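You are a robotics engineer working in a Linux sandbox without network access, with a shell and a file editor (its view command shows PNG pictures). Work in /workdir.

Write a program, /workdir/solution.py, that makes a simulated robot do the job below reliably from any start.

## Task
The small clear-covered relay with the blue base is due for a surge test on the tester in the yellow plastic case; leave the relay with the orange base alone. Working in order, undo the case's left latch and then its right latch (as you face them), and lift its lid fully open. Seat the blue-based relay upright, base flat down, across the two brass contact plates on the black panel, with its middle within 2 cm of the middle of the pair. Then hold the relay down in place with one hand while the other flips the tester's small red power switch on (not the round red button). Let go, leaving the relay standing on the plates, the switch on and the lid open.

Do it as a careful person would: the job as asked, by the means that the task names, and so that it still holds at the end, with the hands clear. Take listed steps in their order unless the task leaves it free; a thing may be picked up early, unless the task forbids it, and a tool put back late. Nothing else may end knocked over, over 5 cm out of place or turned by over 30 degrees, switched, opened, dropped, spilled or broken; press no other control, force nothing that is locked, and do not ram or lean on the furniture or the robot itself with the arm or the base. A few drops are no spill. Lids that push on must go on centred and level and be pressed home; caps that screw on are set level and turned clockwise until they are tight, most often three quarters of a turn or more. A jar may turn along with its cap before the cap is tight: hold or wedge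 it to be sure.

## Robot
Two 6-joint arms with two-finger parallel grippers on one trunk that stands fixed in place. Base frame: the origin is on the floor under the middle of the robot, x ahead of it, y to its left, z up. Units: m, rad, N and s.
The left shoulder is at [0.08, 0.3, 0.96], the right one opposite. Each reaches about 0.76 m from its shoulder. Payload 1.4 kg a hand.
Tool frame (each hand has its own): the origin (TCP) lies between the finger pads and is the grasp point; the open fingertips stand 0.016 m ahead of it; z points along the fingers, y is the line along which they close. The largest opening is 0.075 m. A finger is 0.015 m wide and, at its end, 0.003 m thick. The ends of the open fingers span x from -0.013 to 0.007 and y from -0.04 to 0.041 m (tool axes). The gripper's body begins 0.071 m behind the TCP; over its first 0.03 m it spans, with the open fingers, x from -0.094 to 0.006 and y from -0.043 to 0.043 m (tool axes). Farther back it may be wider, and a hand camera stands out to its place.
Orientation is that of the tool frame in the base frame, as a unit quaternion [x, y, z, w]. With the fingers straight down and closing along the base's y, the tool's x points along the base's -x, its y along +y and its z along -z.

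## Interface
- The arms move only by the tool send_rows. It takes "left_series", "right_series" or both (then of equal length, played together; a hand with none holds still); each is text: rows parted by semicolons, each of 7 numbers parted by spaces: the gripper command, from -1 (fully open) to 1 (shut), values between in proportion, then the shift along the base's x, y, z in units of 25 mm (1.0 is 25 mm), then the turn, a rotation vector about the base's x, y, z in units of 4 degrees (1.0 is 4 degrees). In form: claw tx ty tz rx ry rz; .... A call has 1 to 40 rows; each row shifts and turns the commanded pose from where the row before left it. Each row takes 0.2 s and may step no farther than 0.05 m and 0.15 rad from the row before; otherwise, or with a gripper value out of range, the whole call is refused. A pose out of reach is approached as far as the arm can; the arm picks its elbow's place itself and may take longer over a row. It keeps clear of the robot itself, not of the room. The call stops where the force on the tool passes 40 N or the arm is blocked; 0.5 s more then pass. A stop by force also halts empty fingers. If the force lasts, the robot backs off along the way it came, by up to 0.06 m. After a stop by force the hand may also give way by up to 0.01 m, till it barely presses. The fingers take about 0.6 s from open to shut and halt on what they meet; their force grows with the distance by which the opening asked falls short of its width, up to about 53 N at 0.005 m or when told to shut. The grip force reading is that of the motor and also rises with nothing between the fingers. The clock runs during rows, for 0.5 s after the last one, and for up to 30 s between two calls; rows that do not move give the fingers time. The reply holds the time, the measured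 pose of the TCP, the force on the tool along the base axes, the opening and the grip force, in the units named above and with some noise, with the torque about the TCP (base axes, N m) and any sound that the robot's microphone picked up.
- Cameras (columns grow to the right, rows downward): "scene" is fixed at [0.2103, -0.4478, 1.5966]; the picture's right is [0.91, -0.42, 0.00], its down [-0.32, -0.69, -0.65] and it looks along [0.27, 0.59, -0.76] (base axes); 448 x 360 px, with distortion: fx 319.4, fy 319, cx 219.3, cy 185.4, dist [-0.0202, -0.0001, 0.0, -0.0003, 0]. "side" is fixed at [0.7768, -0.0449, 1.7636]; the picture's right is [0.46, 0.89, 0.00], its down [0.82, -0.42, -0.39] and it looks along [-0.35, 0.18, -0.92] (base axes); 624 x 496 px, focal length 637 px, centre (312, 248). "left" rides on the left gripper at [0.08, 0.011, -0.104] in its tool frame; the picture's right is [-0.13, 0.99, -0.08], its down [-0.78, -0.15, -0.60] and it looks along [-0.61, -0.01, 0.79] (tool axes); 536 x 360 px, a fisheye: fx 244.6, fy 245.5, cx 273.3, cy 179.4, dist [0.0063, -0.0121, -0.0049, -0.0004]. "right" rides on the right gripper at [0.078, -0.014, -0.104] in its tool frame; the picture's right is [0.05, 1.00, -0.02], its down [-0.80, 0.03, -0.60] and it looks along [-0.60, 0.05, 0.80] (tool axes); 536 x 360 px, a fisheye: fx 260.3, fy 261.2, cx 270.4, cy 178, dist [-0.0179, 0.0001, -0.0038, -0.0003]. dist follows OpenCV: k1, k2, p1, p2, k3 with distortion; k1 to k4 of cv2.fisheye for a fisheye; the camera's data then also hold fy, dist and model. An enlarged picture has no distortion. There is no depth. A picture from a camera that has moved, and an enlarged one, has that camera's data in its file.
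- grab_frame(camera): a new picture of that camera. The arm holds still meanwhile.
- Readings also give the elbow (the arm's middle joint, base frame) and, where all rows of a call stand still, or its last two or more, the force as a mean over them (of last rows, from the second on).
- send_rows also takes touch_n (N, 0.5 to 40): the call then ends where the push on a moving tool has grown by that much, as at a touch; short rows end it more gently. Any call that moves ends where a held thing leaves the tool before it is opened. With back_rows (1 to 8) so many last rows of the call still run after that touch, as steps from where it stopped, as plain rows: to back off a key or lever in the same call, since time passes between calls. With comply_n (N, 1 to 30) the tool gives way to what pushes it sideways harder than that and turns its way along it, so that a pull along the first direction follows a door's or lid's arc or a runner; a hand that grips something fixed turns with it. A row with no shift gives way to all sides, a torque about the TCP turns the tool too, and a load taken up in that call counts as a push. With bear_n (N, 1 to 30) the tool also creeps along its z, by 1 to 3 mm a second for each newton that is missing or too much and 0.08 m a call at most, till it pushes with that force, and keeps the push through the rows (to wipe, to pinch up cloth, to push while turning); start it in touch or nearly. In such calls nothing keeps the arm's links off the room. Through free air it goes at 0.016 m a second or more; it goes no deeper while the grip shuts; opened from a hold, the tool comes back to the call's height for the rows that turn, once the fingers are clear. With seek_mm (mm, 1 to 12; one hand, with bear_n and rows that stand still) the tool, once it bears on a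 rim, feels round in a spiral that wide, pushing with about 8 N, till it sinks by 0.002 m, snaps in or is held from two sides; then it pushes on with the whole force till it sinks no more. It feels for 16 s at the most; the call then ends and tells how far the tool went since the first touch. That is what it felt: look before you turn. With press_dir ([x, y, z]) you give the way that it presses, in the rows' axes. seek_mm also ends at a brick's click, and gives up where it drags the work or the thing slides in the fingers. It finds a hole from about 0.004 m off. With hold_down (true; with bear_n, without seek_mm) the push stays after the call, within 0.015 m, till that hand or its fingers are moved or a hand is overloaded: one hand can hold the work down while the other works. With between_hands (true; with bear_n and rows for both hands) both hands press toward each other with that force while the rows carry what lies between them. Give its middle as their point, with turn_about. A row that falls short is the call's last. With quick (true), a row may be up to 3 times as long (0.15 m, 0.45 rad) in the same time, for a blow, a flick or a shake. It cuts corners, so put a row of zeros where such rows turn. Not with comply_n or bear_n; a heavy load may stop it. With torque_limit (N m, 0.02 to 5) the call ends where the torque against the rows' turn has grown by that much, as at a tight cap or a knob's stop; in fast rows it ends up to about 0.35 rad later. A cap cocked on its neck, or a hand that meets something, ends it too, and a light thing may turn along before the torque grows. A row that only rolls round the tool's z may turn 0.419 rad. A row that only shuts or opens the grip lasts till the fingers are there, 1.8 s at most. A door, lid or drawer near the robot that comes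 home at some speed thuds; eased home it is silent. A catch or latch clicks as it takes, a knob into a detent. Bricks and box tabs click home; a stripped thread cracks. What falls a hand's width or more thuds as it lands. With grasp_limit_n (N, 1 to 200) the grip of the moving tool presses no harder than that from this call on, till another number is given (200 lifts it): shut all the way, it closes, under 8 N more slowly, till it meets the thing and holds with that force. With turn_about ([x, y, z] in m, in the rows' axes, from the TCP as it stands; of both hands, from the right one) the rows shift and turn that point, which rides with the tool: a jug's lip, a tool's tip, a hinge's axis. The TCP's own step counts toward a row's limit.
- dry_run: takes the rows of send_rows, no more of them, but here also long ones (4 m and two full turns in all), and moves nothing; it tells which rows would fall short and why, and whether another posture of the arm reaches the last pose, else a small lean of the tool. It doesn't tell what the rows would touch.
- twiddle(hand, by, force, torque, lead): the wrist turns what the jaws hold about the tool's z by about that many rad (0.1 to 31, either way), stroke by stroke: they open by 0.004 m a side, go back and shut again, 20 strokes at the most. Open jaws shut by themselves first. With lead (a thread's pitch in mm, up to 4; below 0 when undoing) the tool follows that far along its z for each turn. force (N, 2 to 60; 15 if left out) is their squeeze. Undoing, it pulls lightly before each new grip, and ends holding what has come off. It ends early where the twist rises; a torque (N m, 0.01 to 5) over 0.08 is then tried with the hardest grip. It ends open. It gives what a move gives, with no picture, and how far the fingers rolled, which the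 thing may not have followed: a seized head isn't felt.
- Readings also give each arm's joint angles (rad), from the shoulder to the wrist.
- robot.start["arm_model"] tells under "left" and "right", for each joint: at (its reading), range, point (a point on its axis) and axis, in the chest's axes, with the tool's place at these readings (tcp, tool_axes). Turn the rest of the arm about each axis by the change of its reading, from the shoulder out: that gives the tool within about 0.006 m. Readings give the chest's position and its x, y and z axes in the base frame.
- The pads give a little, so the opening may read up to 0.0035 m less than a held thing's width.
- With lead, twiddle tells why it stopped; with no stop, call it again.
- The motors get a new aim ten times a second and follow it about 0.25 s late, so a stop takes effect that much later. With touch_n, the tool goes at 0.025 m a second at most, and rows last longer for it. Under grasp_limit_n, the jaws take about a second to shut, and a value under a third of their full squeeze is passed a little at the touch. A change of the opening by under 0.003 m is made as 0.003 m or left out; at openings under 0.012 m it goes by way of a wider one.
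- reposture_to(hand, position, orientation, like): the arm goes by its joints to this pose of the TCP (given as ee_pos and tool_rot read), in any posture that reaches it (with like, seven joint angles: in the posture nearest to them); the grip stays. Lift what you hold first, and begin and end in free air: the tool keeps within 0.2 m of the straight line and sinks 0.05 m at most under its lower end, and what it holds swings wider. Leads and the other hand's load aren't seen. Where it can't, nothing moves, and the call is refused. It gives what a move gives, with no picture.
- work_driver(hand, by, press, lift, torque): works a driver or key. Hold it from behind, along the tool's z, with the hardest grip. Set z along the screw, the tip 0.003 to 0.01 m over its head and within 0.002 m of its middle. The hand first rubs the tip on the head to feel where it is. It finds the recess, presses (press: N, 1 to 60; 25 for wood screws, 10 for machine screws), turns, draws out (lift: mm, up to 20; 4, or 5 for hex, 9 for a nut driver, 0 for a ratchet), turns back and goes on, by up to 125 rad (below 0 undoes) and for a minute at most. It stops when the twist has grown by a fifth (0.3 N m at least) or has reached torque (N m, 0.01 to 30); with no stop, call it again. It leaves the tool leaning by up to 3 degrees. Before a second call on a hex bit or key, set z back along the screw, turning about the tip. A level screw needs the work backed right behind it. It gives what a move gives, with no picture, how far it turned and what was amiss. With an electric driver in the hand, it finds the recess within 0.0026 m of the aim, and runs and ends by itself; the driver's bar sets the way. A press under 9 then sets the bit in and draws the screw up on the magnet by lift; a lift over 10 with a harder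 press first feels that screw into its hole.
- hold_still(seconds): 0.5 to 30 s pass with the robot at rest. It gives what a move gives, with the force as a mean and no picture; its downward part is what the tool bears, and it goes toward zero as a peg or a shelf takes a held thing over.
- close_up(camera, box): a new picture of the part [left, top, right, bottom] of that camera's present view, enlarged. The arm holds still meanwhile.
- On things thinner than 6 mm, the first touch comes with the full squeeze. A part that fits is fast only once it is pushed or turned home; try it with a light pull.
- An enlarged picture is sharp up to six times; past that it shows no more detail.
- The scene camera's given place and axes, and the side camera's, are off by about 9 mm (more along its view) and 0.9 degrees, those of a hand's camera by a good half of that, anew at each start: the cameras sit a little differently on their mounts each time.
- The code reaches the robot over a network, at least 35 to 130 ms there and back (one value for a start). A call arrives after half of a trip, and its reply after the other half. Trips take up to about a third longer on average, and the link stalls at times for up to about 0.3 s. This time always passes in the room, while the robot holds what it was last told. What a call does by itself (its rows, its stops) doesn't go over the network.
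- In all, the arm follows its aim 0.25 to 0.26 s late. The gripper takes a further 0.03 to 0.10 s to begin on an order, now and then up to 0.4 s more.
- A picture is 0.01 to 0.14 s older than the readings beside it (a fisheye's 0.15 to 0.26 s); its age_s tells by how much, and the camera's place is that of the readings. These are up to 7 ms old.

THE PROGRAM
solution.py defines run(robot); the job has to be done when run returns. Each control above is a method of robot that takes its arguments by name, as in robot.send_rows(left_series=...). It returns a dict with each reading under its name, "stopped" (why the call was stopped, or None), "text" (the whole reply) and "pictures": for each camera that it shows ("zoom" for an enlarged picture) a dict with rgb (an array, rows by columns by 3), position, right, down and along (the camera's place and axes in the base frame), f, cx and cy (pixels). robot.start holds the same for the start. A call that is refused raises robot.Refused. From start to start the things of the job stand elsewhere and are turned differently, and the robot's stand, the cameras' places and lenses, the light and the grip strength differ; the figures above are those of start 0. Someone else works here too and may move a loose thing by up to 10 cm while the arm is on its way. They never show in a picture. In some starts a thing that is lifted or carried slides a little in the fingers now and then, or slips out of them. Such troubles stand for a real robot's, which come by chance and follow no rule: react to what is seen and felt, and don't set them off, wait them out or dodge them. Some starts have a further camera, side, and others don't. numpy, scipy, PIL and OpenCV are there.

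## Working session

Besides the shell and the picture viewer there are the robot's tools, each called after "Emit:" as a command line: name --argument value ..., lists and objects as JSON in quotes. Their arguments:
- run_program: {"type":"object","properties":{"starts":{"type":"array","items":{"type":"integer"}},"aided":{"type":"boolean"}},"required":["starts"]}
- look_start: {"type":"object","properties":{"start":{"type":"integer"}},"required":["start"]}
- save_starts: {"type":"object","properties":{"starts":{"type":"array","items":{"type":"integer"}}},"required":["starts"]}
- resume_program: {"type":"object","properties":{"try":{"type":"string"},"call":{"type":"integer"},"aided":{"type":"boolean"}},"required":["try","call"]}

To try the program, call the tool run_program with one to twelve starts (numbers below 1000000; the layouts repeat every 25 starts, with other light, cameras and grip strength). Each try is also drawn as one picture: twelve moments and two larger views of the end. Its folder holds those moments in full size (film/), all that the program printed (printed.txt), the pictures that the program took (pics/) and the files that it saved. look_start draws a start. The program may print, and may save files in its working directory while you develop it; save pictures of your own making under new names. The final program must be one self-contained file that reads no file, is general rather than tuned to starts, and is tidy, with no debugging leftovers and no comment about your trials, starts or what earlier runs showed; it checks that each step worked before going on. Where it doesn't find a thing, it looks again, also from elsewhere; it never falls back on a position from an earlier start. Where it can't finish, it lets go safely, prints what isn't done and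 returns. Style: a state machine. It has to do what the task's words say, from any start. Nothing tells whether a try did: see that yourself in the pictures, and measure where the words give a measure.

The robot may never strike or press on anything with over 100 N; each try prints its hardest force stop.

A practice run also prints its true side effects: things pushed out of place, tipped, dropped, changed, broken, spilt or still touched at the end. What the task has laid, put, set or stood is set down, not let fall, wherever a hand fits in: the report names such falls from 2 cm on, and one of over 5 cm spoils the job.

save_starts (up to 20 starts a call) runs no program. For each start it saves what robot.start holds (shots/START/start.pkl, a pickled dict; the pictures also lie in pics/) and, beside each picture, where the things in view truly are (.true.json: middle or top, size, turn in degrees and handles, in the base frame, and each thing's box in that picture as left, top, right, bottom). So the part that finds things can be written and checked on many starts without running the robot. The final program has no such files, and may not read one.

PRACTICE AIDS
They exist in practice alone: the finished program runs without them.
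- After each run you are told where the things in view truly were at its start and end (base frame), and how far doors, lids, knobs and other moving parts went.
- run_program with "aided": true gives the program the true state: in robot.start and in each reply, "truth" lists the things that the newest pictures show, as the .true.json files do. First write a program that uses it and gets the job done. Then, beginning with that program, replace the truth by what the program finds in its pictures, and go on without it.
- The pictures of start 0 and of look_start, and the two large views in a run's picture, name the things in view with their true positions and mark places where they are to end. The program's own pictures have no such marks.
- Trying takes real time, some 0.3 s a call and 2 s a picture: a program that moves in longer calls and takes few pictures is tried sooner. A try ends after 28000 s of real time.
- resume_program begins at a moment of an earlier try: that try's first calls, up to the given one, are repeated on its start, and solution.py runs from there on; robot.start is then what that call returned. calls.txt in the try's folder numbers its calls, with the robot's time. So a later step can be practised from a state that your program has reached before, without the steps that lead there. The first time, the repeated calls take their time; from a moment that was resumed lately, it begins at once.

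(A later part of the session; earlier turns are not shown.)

View /workdir/dev/v/s.png

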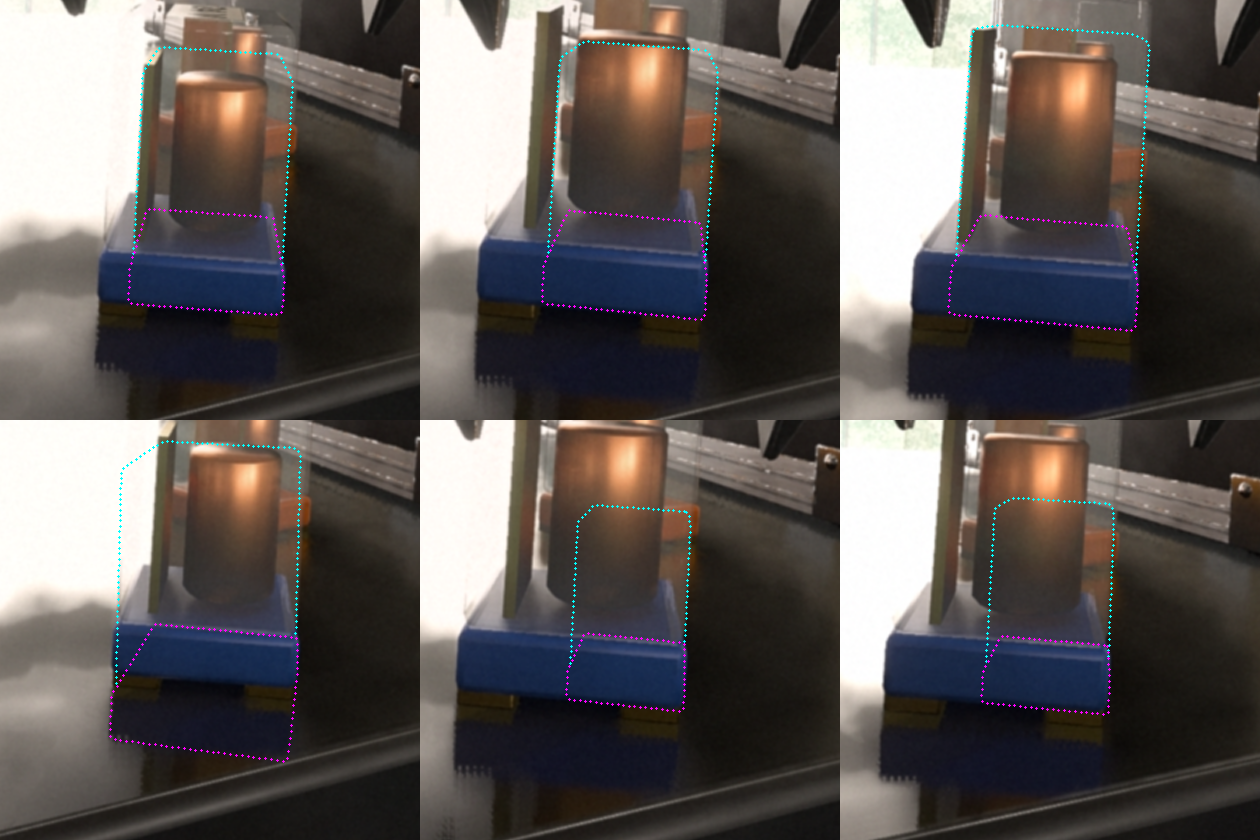

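```bash
cd /workdir; wc -l src/*.py dev/*.py; cat src/a_geometry.py
```

```text
   138 src/a_geometry.py
   294 src/b_sight.py
   315 src/c_motion.py
   220 src/d_scene.py
   533 src/e_job.py
    46 dev/ba.py
    35 dev/ba2.py
    46 dev/ba3.py
    15 dev/ba4.py
   101 dev/base.py
    22 dev/common.py
    16 dev/cr.py
    13 dev/e1.py
    17 dev/e2.py
    15 dev/e3.py
    14 dev/e4.py
    38 dev/e5.py
    14 dev/e6.py
     9 dev/ed.py
    45 dev/fake.py
    13 dev/head.py
    45 dev/hs.py
    25 dev/lag.py
    18 dev/lag2.py
    18 dev/lat.py
    25 dev/lay.py
    15 dev/meet.py
  1500 dev/prog.py
     6 dev/sh.py
    17 dev/sm.py
    29 dev/sv.py
    12 dev/t.py
    12 dev/t1.py
    11 dev/t10.py
    13 dev/t19.py
    19 dev/t2.py
     4 dev/t3.py
    20 dev/t4.py
    14 dev/t5.py
    16 dev/t6.py
    30 dev/t7.py
    18 dev/t8.py
    17 dev/t9.py
    17 dev/vis.py
    83 dev/wrap.py
    52 dev/x1.py
    17 dev/x2.py
    27 dev/x_slide.py
  4039 total
"""Open the yellow tester, seat the blue-based relay on its plates, hold it down and switch the tester on.

The file has four parts: geometry, sight (models fitted to pictures), motion (the arms) and the job's state machine.
The tester's frame has its origin on the table under its middle, x to the right as one faces the latches, y to the
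back and z up. A relay's frame has its origin in its middle and z from its base to its top. Units: m, rad and N.
"""
import collections
import copy
import enum
import itertools

import cv2
import numpy as np
from numpy.lib.stride_tricks import sliding_window_view
from scipy.sparse.csgraph import dijkstra
from scipy.spatial.transform import Rotation

# ---------------------------------------------------------------------------------------------------- geometry

MM = 0.001
DEG = np.pi / 180
X, Y, Z = np.eye(3)
norm = np.linalg.norm


def mm(*values):
    return np.array(values, float) * MM


def unit(v):
    return v / np.maximum(norm(v, axis=-1, keepdims=True), 1e-12)


def turn(axis, angle=1.0):
    """The rotation matrix about an axis, or one for each of many angles."""
    return Rotation.from_rotvec(np.multiply.outer(angle, axis)).as_matrix()


def rotation_vector(R):
    return Rotation.from_matrix(R).as_rotvec()


def bearing(v):
    return np.arctan2(v[1], v[0])


class Pose:
    """A frame with origin p and axes R. Called with its own points, it gives them in the outer frame."""

    def __init__(self, p=(0, 0, 0), R=np.eye(3)):
        self.p, self.R = np.array(p, float), np.array(R, float)

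    def __call__(self, points):
        return points @ self.R.T + self.p

    def __matmul__(self, inner):
        return Pose(self(inner.p), self.R @ inner.R)

    def local(self, points):
        return (points - self.p) @ self.R

    def inverse(self):
        return Pose(-self.p @ self.R, self.R.T)

    def shifted(self, by):
        return Pose(self.p + by, self.R)

    def levelled(self):
        return Pose(self.p, turn(Z, bearing(self.R[:, 0])))


def swing(pivot, R):
    """The motion that turns things by R about a pivot."""
    return Pose(pivot - R @ pivot, R)


def block(low, high, radius=0.0):
    """The corner points of a box with rounded edges; the arguments are in mm."""
    low, high = np.minimum(low, high) + radius, np.maximum(low, high) - radius
    octant = unit(np.array([d for d in itertools.product((0, 0.5, 1), repeat=3) if max(d) == 1]))
    corners = [np.where(np.array(signs) > 0, high, low) + radius * octant * signs
               for signs in itertools.product((-1, 1), repeat=3)]
    return np.unique(np.vstack(corners), axis=0) * MM


# The build of the tester, in its own frame.
HINGE = mm(0, 113, 100)
LID_OPEN = 105 * DEG
LATCH_X = {"left": -99, "right": 99}
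HASP_PIVOT = mm(0, -122.6, 68)
RIB_X = (-132, -66, 66, 132)
HANDLE = mm(0, -146.5, 61.5)
HANDLE_KNOTS = [block((x - 8, y - 8, 53.5), (x + 8, y + 8, 69.5), 8)
                for x, y in ((-50, -105), (-50, -139.5), (-43, -146.5), (43, -146.5), (50, -139.5), (50, -105))]
BODY = ([np.vstack([block((-150.5, -111, 0), (150.5, 111, 90), 15), block((-150.5, -111, 90), (150.5, 111, 99), 3)]),
         block((-154.7, -111, 93), (154.7, 111, 99), 2)]
        + [np.vstack(pair) for pair in zip(HANDLE_KNOTS, HANDLE_KNOTS[1:])]
        + [block((x - 3, -120, 11.5), (x + 3, -105, 97.5), 2) for x in RIB_X]
        + [block((x - 9, -124.5, 60), (x + 9, -105, 92), 2) for x in LATCH_X.values()])
LID = ([np.vstack([block((-150.5, -111, 104), (150.5, 110, 144), 10), block((-150, -111, 101), (150, 109, 107), 3)]),
        block((-154.7, -111, 101), (154.7, 109, 107), 2)]
       + [block((x - 3, -117, 103), (x + 3, 110, 146.8), 3) for x in RIB_X]
       + [block((x - 7, -127, 105), (x + 7, -105, 115)) for x in LATCH_X.values()])
SEAM = block((-154.8, -111, 97), (154.8, 110, 103))
WELL = [block((-132.3, -92.5, 82), (132.3, 92.5, 82)), block((-143, -105, 99), (143, 105, 99))]
PANEL_HEIGHT = 0.082
PLATES = mm(75, 0, 84)
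PLATE_PAIR = PLATES + block((-42.4, -37.8, -2), (42.4, 37.8, 0))
DISPLAY = block((-111, 27, 84), (-9, 55, 84))
FIRE_BUTTON = np.vstack([mm(-40, -45, z) + turn(Z, np.arange(16) * np.pi / 8) @ mm(9.2, 0, 0) for z in (83.5, 90.5)])
SWITCH_PIVOT = mm(-100, -35, 84)
SWITCH_THROW = 18 * DEG
LEVER = block((-7.2, -2.5, 0), (7.2, 2.5, 23.3), 2)

RELAY_HALF = mm(18, 18, 29)
RELAY_BASE = block((-18, -18, -26.5), (18, 18, -17), 1)
RELAY_COVER = block((-17.5, -17.5, -18), (17.5, 17.5, 29), 2)


def lid_swing(angle):
    return swing(HINGE, turn(X, -angle))


def on_hasp(name, angle, radius):
    """The point so far out along a latch's hasp when that has swung open by an angle."""
    return HASP_PIVOT + LATCH_X[name] * MM * X + turn(X, angle) @ Z * radius


def lever(on):
    return Pose(SWITCH_PIVOT, turn(X, -SWITCH_THROW if on else SWITCH_THROW))(LEVER)


def fingers(gap):
    """The ends of the two fingers, then their roots, in the tool frame."""
    sections = [[(x, y, z) for x in edges for y in (0.1, thickness)]
                for z, edges, thickness in ((16, (5.4, -5), 1.8), (-12, (9, -25), 6.6), (-71, (9, -94), 30))]
    halves = [np.array(a + b) * MM + gap / 2 * Y for a, b in zip(sections, sections[1:])]
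    return [half * [1, side, 1] for half in halves for side in (1, -1)]
```

```bash
cd /workdir; cat src/b_sight.py
```

```text
# ------------------------------------------------------------------------------------------------------- sight

def yellow(r, g, b):
    return np.minimum(np.minimum(r - b, 2.5 * (g - b)), 4 * (r - 0.9 * g)) / (r + 100)


def not_yellow(r, g, b):
    return 0.4 - yellow(r, g, b)


def blue(r, g, b):
    return np.minimum(b - r, 2 * (b - g)) / (b + 15)


def red(r, g, b):
    return (r - g - 1.5 * np.maximum(g - b, 0)) / (r + 30)


def orange(r, g, b):
    return np.minimum(r - b, 2 * (r - 1.3 * g)) / (r + 30)


class View:
    """A picture with the pose and the lens of the camera that took it."""

    def __init__(self, picture):
        axes = np.column_stack([picture[key] for key in ("right", "down", "along")])
        self.pose = Pose(picture["position"], Rotation.from_matrix(axes).as_matrix())
        self.rgb = cv2.GaussianBlur(np.asarray(picture["rgb"], np.float32), (0, 0), 0.7)
        self.size = np.array(self.rgb.shape[1::-1])
        self.f = picture["f"]
        self.focal = np.array([self.f, picture.get("fy", self.f)])
        self.centre = np.array([picture["cx"], picture["cy"]]) - 0.5
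        self.fisheye = picture.get("model") == "fisheye"
        self.dist = np.array(picture.get("dist", (0, 0)), float)[:4 if self.fisheye else 2]
        self.hidden = []
        self.edge_of_field = np.cos(0.47 * self.size[0] / self.f) if self.fisheye else 0.0

    def spread(self, angle):
        """How far from the picture's centre, in focal lengths, the lens puts a ray at an angle to its axis."""
        r = np.minimum(angle, 1.45) if self.fisheye else np.tan(np.minimum(angle, 1.3))
        return r * (1 + sum(k * np.minimum(r, 1.3) ** (2 * i + 2) for i, k in enumerate(self.dist)))

    def project(self, points):
        d = self.pose.local(points)
        angle = np.arctan2(norm(d[..., :2], axis=-1), d[..., 2])
        return self.centre + self.focal * unit(d[..., :2]) * self.spread(angle)[..., None]

    def rays(self, pixels):
        flat, table = (pixels - self.centre) / self.focal, np.linspace(0, 1.3, 500)
        angle = np.interp(norm(flat, axis=-1), self.spread(table), table)[..., None]
        return np.concatenate([unit(flat) * np.sin(angle), np.cos(angle)], -1) @ self.pose.R.T

    def hide(self, parts):
        """The same view, disregarding the picture where these convex parts are."""
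        view = copy.copy(self)
        view.hidden = self.hidden + [Cone(self.pose.local(part), np.zeros(3)) for part in parts]
        return view

    def sample(self, points):
        """Red, green and blue as seen toward rows of points; NaN outside the picture and where it is hidden."""
        pixels = self.project(points).astype(np.float32)
        seen = cv2.remap(self.rgb, pixels, None, cv2.INTER_LINEAR, borderValue=(np.nan,) * 3)
        rays = unit(self.pose.local(points))
        seen[covered(self.hidden, rays, 4 / self.f) | (rays[..., 2] < self.edge_of_field)] = np.nan
        return np.moveaxis(seen, -1, 0)


class Cone:
    """The outline of a convex part as seen from an eye: its corners, and the outward normal of each side."""

    def __init__(self, part, eye):
        rays = part - eye
        axis = unit(unit(rays).mean(0))
        for _ in range(20):
            worst = unit(rays[np.argmin(unit(rays) @ axis)])
            if worst @ axis > 0.05:
                break
            axis = unit(axis + 0.1 * worst)
        u = unit(np.cross(axis, np.eye(3)[np.argmin(abs(axis))]))
        flat = rays @ np.column_stack([u, np.cross(axis, u)]) / np.maximum(rays @ axis, 1e-4)[:, None]
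        self.corners = rays[cv2.convexHull(flat.astype(np.float32), returnPoints=False).ravel()]
        self.normals = unit(np.cross(np.roll(self.corners, -1, 0), self.corners))

    def covers(self, rays, slack=0.0):
        return (unit(rays) @ self.normals.T).max(-1) < slack

    def rim(self, spacing):
        """Rays spread evenly along the outline, with their normals."""
        ends = np.roll(self.corners, -1, 0)
        spans = norm(unit(ends) - unit(self.corners), axis=1)
        place = np.interp(np.arange(spacing / 2, spans.sum(), spacing), np.r_[0, spans.cumsum()],
                          np.arange(len(spans) + 1))
        side, share = place.astype(int), (place % 1)[:, None]
        a, b = self.corners[side], ends[side]
        weight_a, weight_b = (1 - share) / norm(a, axis=1)[:, None], share / norm(b, axis=1)[:, None]
        return (a * weight_a + b * weight_b) / (weight_a + weight_b), self.normals[side]


def covered(cones, rays, slack=0.0):
    hit = np.zeros(rays.shape[:-1], bool)
    for cone in cones:
        hit |= cone.covers(rays, slack)
    return hit


EDGE_PLACES = np.arange(-8, 9)


def edge_profiles(view, colour, points, normals, step):
    """How clearly a colour (None: any) ends at EDGE_PLACES, in steps of that angle along each point's normal."""
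    rays = points - view.pose.p
    across = points[:, None] + (normals * norm(rays, axis=1)[:, None])[:, None] * np.arange(-11.5, 12)[:, None] * step
    one, two = (view.sample(across + side * step * np.cross(rays, normals)[:, None]) for side in (-0.7, 0.7))
    seen = (one + two) / 2
    strength = norm(sliding_window_view(seen, 8, axis=2) @ [0, 0, 0.2, 0.8, -0.8, -0.2, 0, 0], axis=0)
    slant = norm(sliding_window_view(one - two, 8, axis=2) @ [0, 0, 0, 0.5, 0.5, 0, 0, 0], axis=0)
    strength = np.maximum(strength - (1 if colour else 2.5) * slant, 0)
    strength /= norm(np.nan_to_num(seen), axis=0).max(1, keepdims=True) + 30
    if colour:
        tint = sliding_window_view(np.log(np.clip(colour(*seen), 0.08, 1) + 0.1), 8, axis=1)
        strength *= np.clip((tint[..., :3].max(-1) - tint[..., 5:].mean(-1)) / 0.4, 0, 1)
    else:
        strength = np.maximum(strength - 0.015, 0)
    nearby = sliding_window_view(np.pad(strength, ((0, 0), (2, 2)), "edge"), 5, axis=1).max(-1)
    return (strength / (nearby + 1e-6)) ** 3 * nearby / (nearby + 0.02)


class Shape:
    """Convex parts of one colour. A well (its floor and its mouth) is a hollow in them with a floor of another."""

    def __init__(self, colour, parts, well=()):
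        self.colour, self.parts, self.well = colour, parts, well

    def outline(self, eye, spacing):
        """Points round the shape as seen from an eye, and the normals that lead off the shape there."""
        cones, well = [Cone(part, eye) for part in self.parts], [Cone(part, eye) for part in self.well]
        found = []
        for cone in cones:
            rays, normals = cone.rim(spacing)
            free = ~covered([other for other in cones if other is not cone], rays, -1e-5)
            found.append(np.hstack([rays + eye, normals])[free])
        for cone, other in zip(well, well[::-1]):
            rays, normals = cone.rim(spacing)
            found.append(np.hstack([rays + eye, -normals])[other.covers(rays)])
        return np.hsplit(np.vstack(found), 2)

    def trace(self, view, pose, spacing, step):
        """The outline of the shape at a pose, and the edges that a view has near it."""
        points, normals = self.outline(pose.local(view.pose.p), spacing)
        points, normals = pose(points), normals @ pose.R.T
        return points, normals, edge_profiles(view, self.colour, points, normals, step)


def tester_model(lid_angle):
    """The shut tester, or the open one with what is on its panel."""
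    if not lid_angle:
        return [Shape(yellow, BODY + LID + [SEAM])]
    return [Shape(yellow, BODY + [lid_swing(lid_angle)(part) for part in LID], WELL),
            Shape(yellow, [PLATE_PAIR]), Shape(None, [DISPLAY]), Shape(red, [FIRE_BUTTON])]


def relay_model(colour):
    return [Shape(None, [RELAY_BASE, RELAY_COVER]), Shape(colour, [RELAY_BASE])]


def fit(view, model, guess, shift, tilt, pivot=None, search=0.03, starts=1):
    """Move a model (a list of shapes) from a guessed pose till its outlines lie on the edges of their colours.

    shift and tilt tell how far the guess may be off, along and about the base's axes (about the pivot), and search
    tells that as an angle in the picture. Gives the pose and its support: how much of the outline lies on an edge.
    """
    pivot = guess.p if pivot is None else pivot
    spread = np.r_[np.broadcast_to(shift, 3), np.broadcast_to(tilt, 3)]
    pixel = 1 / view.f
    spacing = np.arctan(norm(np.ptp(np.vstack(model[0].parts), axis=0)) / norm(guess.p - view.pose.p)) / 100

    def moved(change):
        return swing(pivot, turn(change[3:] * spread[3:])).shifted(change[:3] * spread[:3]) @ guess

    results = []
    for change in np.vstack([np.zeros(6), np.random.default_rng(0).normal(0, 0.7, (starts - 1, 6))]):
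        for step in np.r_[np.geomspace(max(search / 6, pixel), pixel, 5), pixel]:
            pose, before = moved(change), change
            traces = [shape.trace(view, pose, spacing, step) for shape in model]
            points, normals, edges = (np.vstack(column) for column in zip(*traces))
            in_view, edges = np.isfinite(edges[:, 8]).sum(), np.nan_to_num(edges)
            slopes = np.hstack([normals, np.cross(points - pivot, normals)]) * spread
            slopes /= norm(points - view.pose.p, axis=1)[:, None] * step
            for width in np.geomspace(4, 1, 12):
                apart = EDGE_PLACES - (slopes @ (change - before))[:, None]
                pull = edges * np.exp(-(apart / width) ** 2 / 2)
                miss = (pull * apart).sum(1) / (pull.sum(1) + 1e-9)
                weighted = slopes.T * 0.1 * pull.max(1)
                change = change + np.linalg.solve(weighted @ slopes + np.eye(6), weighted @ miss - change)
        support = (edges * (abs(apart) < 1.5)).max(1).sum() / max(in_view, 0.3 * len(points))
        results.append((moved(change), support - 0.003 * change @ change))
    return best_of(results)


def blobs(view, mask):
    """The patches of a mask, largest first: the ray to each and its solid angle."""
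    _, _, stats, middles = cv2.connectedComponentsWithStats(mask.astype(np.uint8))
    rays, beside, below = (view.rays(middles[1:] + pixel) for pixel in ((0, 0), (1, 0), (0, 1)))
    sizes = stats[1:, cv2.CC_STAT_AREA] * norm(np.cross(beside - rays, below - rays), axis=1)
    return [(rays[i], sizes[i]) for i in np.argsort(-sizes)[:40] if not covered(view.hidden, rays[i] @ view.pose.R)]


def best_of(findings):
    return max(findings, key=lambda finding: finding[1], default=(None, 0.0))


def find_tester(view):
    """The shut tester's pose, without any guess, and its support."""
    findings = []
    for ray, size in blobs(view, yellow(*cv2.split(view.rgb)) > 0.27)[:2]:
        shown_area = 0.066 * abs(ray[2]) + 0.042 * norm(ray[:2])
        for hidden_share in (0, 0.3):
            middle = view.pose.p + ray * np.sqrt(shown_area * (1 - hidden_share) / size)
            if norm(middle[:2]) < 1.2:
                findings += [fit(view, tester_model(0), Pose(middle - 0.072 * Z, turn(Z, yaw)), 0.1, 0.3 * Z, search=0.08)
                             for yaw in bearing(middle) + np.arange(-170, -9, 20) * DEG]
    return best_of(findings)


def resting_axes():
    """Guesses at the ways a relay can rest: upright (the first three), on its top, and on a side."""
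    square, around = np.arange(3) * 30 * DEG, np.arange(12) * 30 * DEG
    return np.vstack([turn(Z, square), turn(Z, square) @ turn(X, np.pi), turn(Z, around) @ turn(X, np.pi / 2)])


def relay_likeness(view, colour, pose):
    """From 0 to 1: whether a relay at a pose would have the colour on its base, and not on the far end of its cover."""
    eye = pose.local(view.pose.p)
    face = np.array([mm(18, y, -21) for y in range(-14, 15, 7)])
    sides = [face @ R.T for R in turn(Z, np.arange(4) * np.pi / 2) if eye @ R[:, 0] > 0.3 * norm(eye[:2])]
    top = np.array([mm(x, y, 29) for x in (-10, 0, 10) for y in (-10, 0, 10)])
    base_tint, top_tint = (np.nan_to_num(colour(*view.sample(pose(points)[None]))) for points in (np.vstack(sides), top))
    return np.clip((base_tint - max(np.median(top_tint), 0)) / 0.2, 0, 1).mean()


def find_relay(view, colour, tester, floor, inside, ways):
    """A relay with a base of that colour that rests at a height in the tester's frame, in a place that is inside."""
    tint = colour(*cv2.split(view.rgb))
    findings = []
    for ray, size in blobs(view, (tint > 0.17) & (tint > cv2.blur(np.maximum(tint, 0), (61, 61)) + 0.1)):
        for R in ways:
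            middle_height = tester.p[2] + floor + abs(R[2]) @ RELAY_HALF
            base = R @ RELAY_BASE.mean(0) - 0.01 * abs(R[2, 2]) * unit(ray * [1, 1, 0])
            distance = (middle_height + base[2] - view.pose.p[2]) / min(ray[2], -0.01)
            guess = Pose(view.pose.p + ray * distance - base, R)
            if ray[2] < -0.15 and 2e-5 < size * distance ** 2 < 2.5e-3 and inside(tester.local(guess.p)):
                pose, support = fit(view, relay_model(colour), guess, mm(15, 15, 4), 0.4 * Z, search=0.015 / distance)
                in_view = np.isfinite(view.sample(pose(np.vstack([RELAY_BASE, RELAY_COVER]))[None])).mean()
                findings.append((pose, support * np.sqrt(in_view * relay_likeness(view, colour, pose))))
        if len(findings) > 50:
            break
    return best_of(findings)


def hasp_hangs_open(view, tester, name):
    """Whether a hasp's yellow legs and tab show against the table, swung down below their pivot."""
    frame = [(x, 0, r) for x in (-11, 11) for r in (34, 40, 46)] + [(x, -5, 51) for x in (-8, -4, 0, 4, 8)]
    beside = [(x, 0, r) for x in (-20, 20) for r in (34, 40, 46, 52)]
    body = [Cone(tester(part), view.pose.p) for part in BODY + LID]
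    for angle in np.arange(100, 170, 4) * DEG:
        points = (tester @ Pose(on_hasp(name, 0, 0), turn(X, angle)))(np.array(frame + beside) * MM)
        points = points + np.arange(-3, 4)[:, None, None] * MM * tester.R[:, 0]
        tint = np.ma.masked_invalid(np.maximum(yellow(*view.sample(points)), 0))
        tint[covered(body, points - view.pose.p, 0.01)] = np.ma.masked
        contrast = (tint[:, :len(frame)] - np.ma.median(tint[:, len(frame):]) - 0.08) / 0.12
        if np.ma.filled(contrast, 0).clip(0, 1).mean(1).max() > 0.6:
            return True
    return False


def lid_angle(sightings):
    """How far the lid stands open, from views that each come with the tester's pose in them."""
    def support(angle):
        return sum(fit(view, [Shape(yellow, LID)], tester @ lid_swing(angle), 0.001, 0, search=0.01)[1] ** 2
                   for view, tester in sightings)

    rough = max(np.arange(0, 106, 5) * DEG, key=support)
    return max(rough + np.arange(-4, 5) * DEG, key=support) if rough else 0.0


def find_lever(view, tester):
    """Whether the switch's red lever leans back (on), and the tester's pose as the lever tells it."""
    (off, off_support), (on, on_support) = (fit(view, [Shape(red, [lever(state)])], tester, 0.0015, 0) for state in (0, 1))
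    if max(off_support, on_support) < 0.25:
        return None, tester
    return (True, on) if on_support > off_support else (False, off)
```

```bash
cd /workdir; cat src/c_motion.py
```

```text
# ------------------------------------------------------------------------------------------------------ motion

JOINT_LOW = np.array([-2.58, -1.536, 0.24, -1.536, -1.536, -2.059])
JOINT_HIGH = np.array([2.58, 2.059, 3.054, 1.536, 1.536, 2.059])
STIFFNESS = np.array([80, 80, 80, 10, 10, 10.0])
SHOULDER_OUT, UPPER_ARM, FOREARM, FOREARM_BEND, WRIST_LINK = 0.02, 0.264, 0.25224, 0.24017, 0.074
WRIST_TO_TCP = mm(44, 0, 166.3)
TIP = mm(0, 0, 16)
FULL_OPENING = 0.075

# Spheres (x, y, z, radius in mm, tool frame) that wrap one finger, whose pad is at y = 0, and the rest of the hand.
FINGER_SPHERES = np.array([(3, 2, 14, 2), (-3, 2, 14, 2), (3, 3, 2, 3), (-13, 3, 2, 3), (3, 4, -10, 4),
                           (-23, 4, -10, 4), (-10, 4, -10, 4), (0, 7, -25, 7), (-17, 7, -25, 7), (-35, 7, -26, 7),
                           (-3, 10, -45, 11), (-28, 10, -45, 11), (-54, 10, -45, 11), (-82, 10, -60, 11)]) * MM
HAND_SPHERES = np.array([(x, y, -84, 18) for x in (-10, -44, -78) for y in (-30, 0, 30)]
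                        + [(-44, 0, -115, 36), (-44, 0, -165, 42), (40, 0, -125, 15), (5, 0, -135, 15)]) * MM
CAMERA_RADIUS = 0.021


class Setback(Exception):
    """A step could not be done, or did not have its effect."""


def tool_axes(heading, tilt, roll=0.0):
    """The tool's axes when its fingers lean by tilt from straight down toward a heading; takes arrays too."""
    return turn(Z, heading) @ turn(Y, np.pi - np.asarray(tilt)) @ turn(Z, roll)


def grid(*ranges):
    """Every combination of some lists of angles in degrees, as one flat array in radians for each list."""
    return [values.ravel() * DEG for values in np.meshgrid(*ranges)]


class Box:
    """An obstacle: a box with corners given in mm in the frame of a pose."""

    def __init__(self, pose, low, high):
        self.pose, self.half = pose @ Pose((mm(*low) + mm(*high)) / 2), (mm(*high) - mm(*low)) / 2

    def distance(self, points):
        beyond = abs(self.pose.local(points)) - self.half
        return norm(np.maximum(beyond, 0), axis=-1) + np.minimum(beyond.max(-1), 0)


class Balls:
    """An obstacle made of spheres."""

    def __init__(self, centres, radii):
        self.centres, self.radii = centres, radii

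    def distance(self, points):
        squares = (points ** 2).sum(-1)[..., None] - 2 * points @ self.centres.T + (self.centres ** 2).sum(-1)
        return (np.sqrt(np.maximum(squares, 0)) - self.radii).min(-1)


class Rig:
    """The link to the robot: it keeps the newest readings and the sounds heard."""

    def __init__(self, robot):
        self.robot, self.readings, self.sounds = robot, dict(robot.start), []

    def call(self, control, **arguments):
        try:
            reply = getattr(self.robot, control)(**arguments)
        except self.robot.Refused as refusal:
            raise Setback(f"{control} was refused: {refusal}") from None
        self.readings.update(reply)
        if reply.get("heard"):
            self.sounds.append(str(reply["heard"]))
        return reply

    def clicked(self):
        return "click" in " ".join(self.sounds)


class Camera:
    """One of the robot's cameras. Its views get the pose that it is believed to have."""

    def __init__(self, rig, name):
        self.rig, self.name, self.whole = rig, name, View(rig.robot.start["pictures"][name])

    def view(self, point=None, radius=None):
        """A new view; with a point and a radius, an enlarged one of that ball if it is in sight."""
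        picture = None
        if point is not None:
            half = self.whole.f * np.arctan(radius / norm(point - self.whole.pose.p))
            low, high = np.clip(self.whole.project(point) + [[-half], [half]], 0, self.whole.size).astype(int)
            if (high - low).min() > max(half / 2, 12):
                reply = self.rig.call("close_up", camera=self.name, box=low.tolist() + high.tolist())
                picture = reply["pictures"]["zoom"]
        view = View(picture or self.rig.call("grab_frame", camera=self.name)["pictures"][self.name])
        view.pose = self.whole.pose
        return view


class Arm:
    """One arm. Its methods take and give true poses: the readings, corrected by what the hand's camera last saw."""

    def __init__(self, rig, side):
        self.rig, self.side = rig, side
        self.foot = np.add(rig.readings["chest position"], [*rig.readings["arm_model"][side]["point"][0][:2], 0])
        self.offset, self.skew = np.zeros(3), np.eye(3)
        self.aim = self.reading()
        self.opening = min(self.gap(), FULL_OPENING)
        self.camera = Camera(rig, side)
        self.mount = self.aim.inverse() @ self.camera.whole.pose
        self.load = np.zeros((0, 4))

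    def reading(self):
        readings = self.rig.readings
        return Pose(readings[self.side + "_ee_pos"], Rotation.from_quat(readings[self.side + "_tool_rot"]).as_matrix())

    def corrected(self, pose):
        return Pose(pose.p + self.offset, pose.R @ self.skew)

    def pose(self):
        return self.corrected(self.reading())

    def gap(self):
        return self.rig.readings[self.side + "_opening"]

    def distance(self, point):
        return norm((point - self.foot)[:2])

    def joints(self, p, R):
        """The joint angles for a tool pose, or for many. Beyond the arm's reach the elbow comes out of its range."""
        R = R @ self.skew.T
        wrist = p - self.offset - R @ WRIST_TO_TCP - self.foot
        yaw = np.arctan2(wrist[..., 1], wrist[..., 0])
        M = turn(Z, -yaw) @ R
        pitch = np.arctan2(M[..., 0, 2], M[..., 2, 2]) % (2 * np.pi)
        out = np.hypot(wrist[..., 0], wrist[..., 1]) - SHOULDER_OUT - WRIST_LINK * np.sin(pitch)
        up = wrist[..., 2] - WRIST_LINK * np.cos(pitch)
        cosine = (out ** 2 + up ** 2 - UPPER_ARM ** 2 - FOREARM ** 2) / (2 * UPPER_ARM * FOREARM)
        bend = np.arccos(np.clip(cosine, -1, 1))
        lift = np.arctan2(out, up) - np.arctan2(FOREARM * np.sin(bend), UPPER_ARM + FOREARM * np.cos(bend))
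        elbow = bend + FOREARM_BEND - np.maximum(cosine - 1, 0)
        return np.stack([yaw, lift, elbow, pitch - lift - elbow, -np.arcsin(np.clip(M[..., 1, 2], -1, 1)),
                         np.arctan2(M[..., 1, 0], M[..., 1, 1])], -1)

    def links(self, q):
        """For joint angles: the TCP, the tool's axes, and the places of shoulder, elbow and wrist."""
        plane = turn(Z, q[..., 0])
        pitches = np.cumsum(q[..., 1:4], -1) - [0, FOREARM_BEND, 0]
        places = [self.foot + self.offset + SHOULDER_OUT * plane[..., 0]]
        for i, length in enumerate((UPPER_ARM, FOREARM, WRIST_LINK)):
            pitch = pitches[..., i, None]
            places.append(places[-1] + length * (np.sin(pitch) * plane[..., 0] + np.cos(pitch) * Z))
        R = plane @ turn(Y, pitches[..., 2]) @ turn(X, q[..., 4]) @ turn(Z, q[..., 5])
        return places[-1] + R @ WRIST_TO_TCP, R @ self.skew, places[:3]

    def posture(self, pose=None):
        pose = pose or self.pose()
        return self.joints(pose.p, pose.R)

    def spheres(self, q, opening):
        """The centres and radii of spheres that wrap the fingers (first), the hand, its load and the arm."""
        finger = FINGER_SPHERES + [0, opening / 2, 0, 0]
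        hand = np.vstack([finger, finger * [1, -1, 1, 1], HAND_SPHERES, [*self.mount.p, CAMERA_RADIUS], self.load])
        p, R, (shoulder, elbow, wrist) = self.links(q)
        arm = [elbow + share * (wrist - elbow) for share in (0, 0.25, 0.5, 0.75, 1)] + [(shoulder + 2 * elbow) / 3]
        centres = np.concatenate([p[..., None, :] + hand[:, :3] @ np.swapaxes(R, -1, -2), np.stack(arm, -2)], -2)
        return centres, np.r_[hand[:, 3], [0.045] * len(arm)]

    def clearance(self, q, obstacles, opening, touched=()):
        """The arm's distance from each obstacle and, leaving out the fingers, from each thing they may touch."""
        centres, radii = self.spheres(q, opening)
        skip = 2 * len(FINGER_SPHERES)
        gaps = [(thing.distance(centres) - radii).min(-1) for thing in obstacles]
        gaps += [(thing.distance(centres[..., skip:, :]) - radii[skip:]).min(-1) for thing in touched]
        return np.stack(gaps, -1)

    def parts(self):
        """The fingers, the hand's body, the forearm and the upper arm, as convex parts that can hide things."""
        pose, (_, _, (shoulder, elbow, wrist)) = self.pose(), self.links(self.posture())
        hand = fingers(self.gap()) + [block((-94, -48, -101), (9, 48, -71)), block((-84, -38, -210), (-4, 38, -101))]
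        knob = block((-40, -40, -40), (40, 40, 40))
        return [pose(part) for part in hand] + [np.vstack([knob + elbow, knob + end]) for end in (wrist, shoulder)]

    def view(self, point=None, radius=None):
        self.camera.whole.pose = self.pose() @ self.mount
        return self.camera.view(point, radius)

    def correct(self, motion):
        """Take note that the hand is really where that motion would put it."""
        pose, reading = motion @ self.pose(), self.reading()
        self.offset, self.skew = pose.p - reading.p, reading.R.T @ pose.R

    def send(self, poses, rest=0, **options):
        """Command one row for each pose, and some more that stand still."""
        claw = np.clip(1 - 2 * self.opening / FULL_OPENING, -1, 1)
        aims = [Pose(pose.p - self.offset, pose.R @ self.skew.T) for pose in poses]
        aims += [aims[-1] if aims else self.aim] * rest
        for first in range(0, len(aims), 40):
            batch = aims[first:first + 40]
            rows = [np.r_[claw, (b.p - a.p) / 0.025, rotation_vector(b.R @ a.R.T) / (4 * DEG)]
                    for a, b in zip([self.aim] + batch, batch)]
            series = ";".join(" ".join(f"{value:.5f}" for value in row) for row in rows)
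            reply = self.rig.call("send_rows", **{self.side + "_series": series}, **options)
            stopped = reply["stopped"] or next((reply[key] for key in reply if "out of reach" in key), None)
            self.aim = self.reading() if stopped else batch[-1]
            if stopped:
                raise Setback(f"the {self.side} arm was stopped: {stopped}")

    def line(self, *goals, step=0.012, **options):
        """Move the commanded pose straight from goal to goal, at most a step in each row."""
        poses = []
        for a, b in zip((self.corrected(self.aim),) + goals, goals):
            spin = rotation_vector(b.R @ a.R.T)
            count = int(max(norm(b.p - a.p) / step, norm(spin) / min(6 * step, 0.13))) + 1
            poses += [Pose(a.p + (b.p - a.p) * k / count, turn(spin, k / count) @ a.R) for k in range(1, count + 1)]
        self.send(poses, **options)

    def grip(self, opening, **options):
        self.opening = opening
        self.send([], rest=3, **options)

    def settle(self, goal, tolerance=0.002, tries=5):
        """In free air, lead the soft joints on till the tool has really got to a goal close by."""
        for _ in range(tries):
            now, aim = self.pose(), self.corrected(self.aim)
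            if norm(goal.p - now.p) < tolerance:
                break
            if norm(goal.p - aim.p) > 0.04:
                raise Setback(f"something holds the {self.side} hand back")
            self.line(Pose(aim.p + 0.8 * (goal.p - now.p), turn(rotation_vector(goal.R @ now.R.T), 0.5) @ aim.R))

    def nudge(self, by, **options):
        self.line(self.corrected(self.aim).shifted(by), **options)

    def reach(self, goal, **options):
        """Go straight to a goal through free air."""
        self.line(goal)
        self.settle(goal, **options)

    def feel(self, goal, direction, doubt):
        """Creep along a direction, keeping to the line through a goal. True if something near the goal stops it."""
        trail = []
        for _ in range(30):
            miss = goal.p - self.pose().p
            trail.append(miss @ direction)
            if trail[-1] < -doubt:
                return False
            steps = 2 if trail[-1] < 0.004 else 3
            if len(trail) > steps + 1 and np.ptp(trail[-1 - steps:]) < (0.0012 * steps if trail[-1] < doubt else MM):
                return trail[-1] < doubt
            aside = miss - trail[-1] * direction
            self.nudge(direction * np.clip((trail[-1] - 0.004) / 2, 0.003, 0.012) + 0.5 * aside * (norm(aside) > MM))
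        return False

    def leaning(self, pose, force):
        """The pose to command so that the springy joints push with a force while the tool stays at a pose."""
        q = self.posture(pose)
        levers = (self.links(q + 1e-5 * np.eye(6))[0] - self.links(q)[0]) / 1e-5
        return Pose(*self.links(q + levers @ force / STIFFNESS)[:2])

    def relax(self):
        """Stop pushing: command the pose that the tool is at."""
        self.line(self.pose())

    def route(self, goal, obstacles, opening, room):
        """Postures that lead to a goal with that much room to spare, found on a small random map; else None."""
        ends = np.clip([self.posture(), self.posture(goal)], JOINT_LOW, JOINT_HIGH)
        end_room = self.clearance(ends, obstacles, opening) - 0.003
        metric = np.array([0.6, 0.6, 0.4, 0.25, 0.2, 0.1])

        def free(q):
            away = norm((q[:, None] - ends) * metric, axis=-1)[..., None]
            return (self.clearance(q, obstacles, opening) > np.minimum((end_room + 4 * room * away).min(1), room)).all(1)

        random = np.random.default_rng(0)
        p, R, _ = self.links(ends[0] + random.uniform(-0.3, 1.3, (300, 1)).clip(0, 1) * (ends[1] - ends[0]))
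        wide = random.uniform(0.1, 1, (300, 1))
        via = self.joints(p + wide * (random.normal(0, 0.08, (300, 3)) + 0.2 * Z + 0.2 * (self.foot - p)), R)
        via = np.clip(via + wide * random.normal(0, 0.1, via.shape), JOINT_LOW + 0.1, JOINT_HIGH - 0.1)
        nodes = np.vstack([ends, via[free(via)][:70]])
        lengths = norm((nodes[:, None] - nodes) * metric, axis=-1)
        costs, cleared = lengths + 0.03, set()
        while True:
            total, parent = dijkstra(costs, indices=1, return_predecessors=True)
            if np.isinf(total[0]):
                return None
            chain = [0]
            while chain[-1] != 1:
                chain.append(parent[chain[-1]])
            legs = {(a, b): np.linspace(nodes[a], nodes[b], int(lengths[a, b] / 0.012) + 2)[1:]
                    for a, b in zip(chain, chain[1:])}
            for (a, b), leg in legs.items():
                if (a, b) in cleared or free(leg).all():
                    cleared.add((a, b))
                else:
                    costs[a, b] = costs[b, a] = np.inf
            if cleared.issuperset(legs):
                return np.vstack(list(legs.values()))

    def travel(self, goal, obstacles, opening=None, speed=1.0):
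        """Go to a goal round the obstacles, easing off at both ends."""
        opening = self.opening if opening is None else opening
        for room in (0.03, 0.02, 0.01):
            way = self.route(goal, obstacles, max(opening, self.gap()), room)
            if way is not None:
                break
        else:
            raise Setback(f"the {self.side} arm has no free way")
        way = np.vstack([self.posture(), way])
        p, R, _ = self.links(way)
        spins = norm(rotation_vector(R[1:] @ np.swapaxes(R[:-1], 1, 2)), axis=1)
        rows = np.r_[0, np.maximum(norm(np.diff(p, axis=0), axis=1) / 0.04, spins / 0.12).cumsum()] / speed
        paces = np.arange(int(rows[-1]) + 3)
        paces = np.minimum(np.minimum(paces, paces[::-1]) + 1, 3).cumsum()
        q = np.column_stack([np.interp(paces / paces[-1] * rows[-1], rows, column) for column in way.T])
        self.opening = opening
        self.line(*(Pose(*pose) for pose in zip(*self.links(q)[:2])), step=0.048)
```

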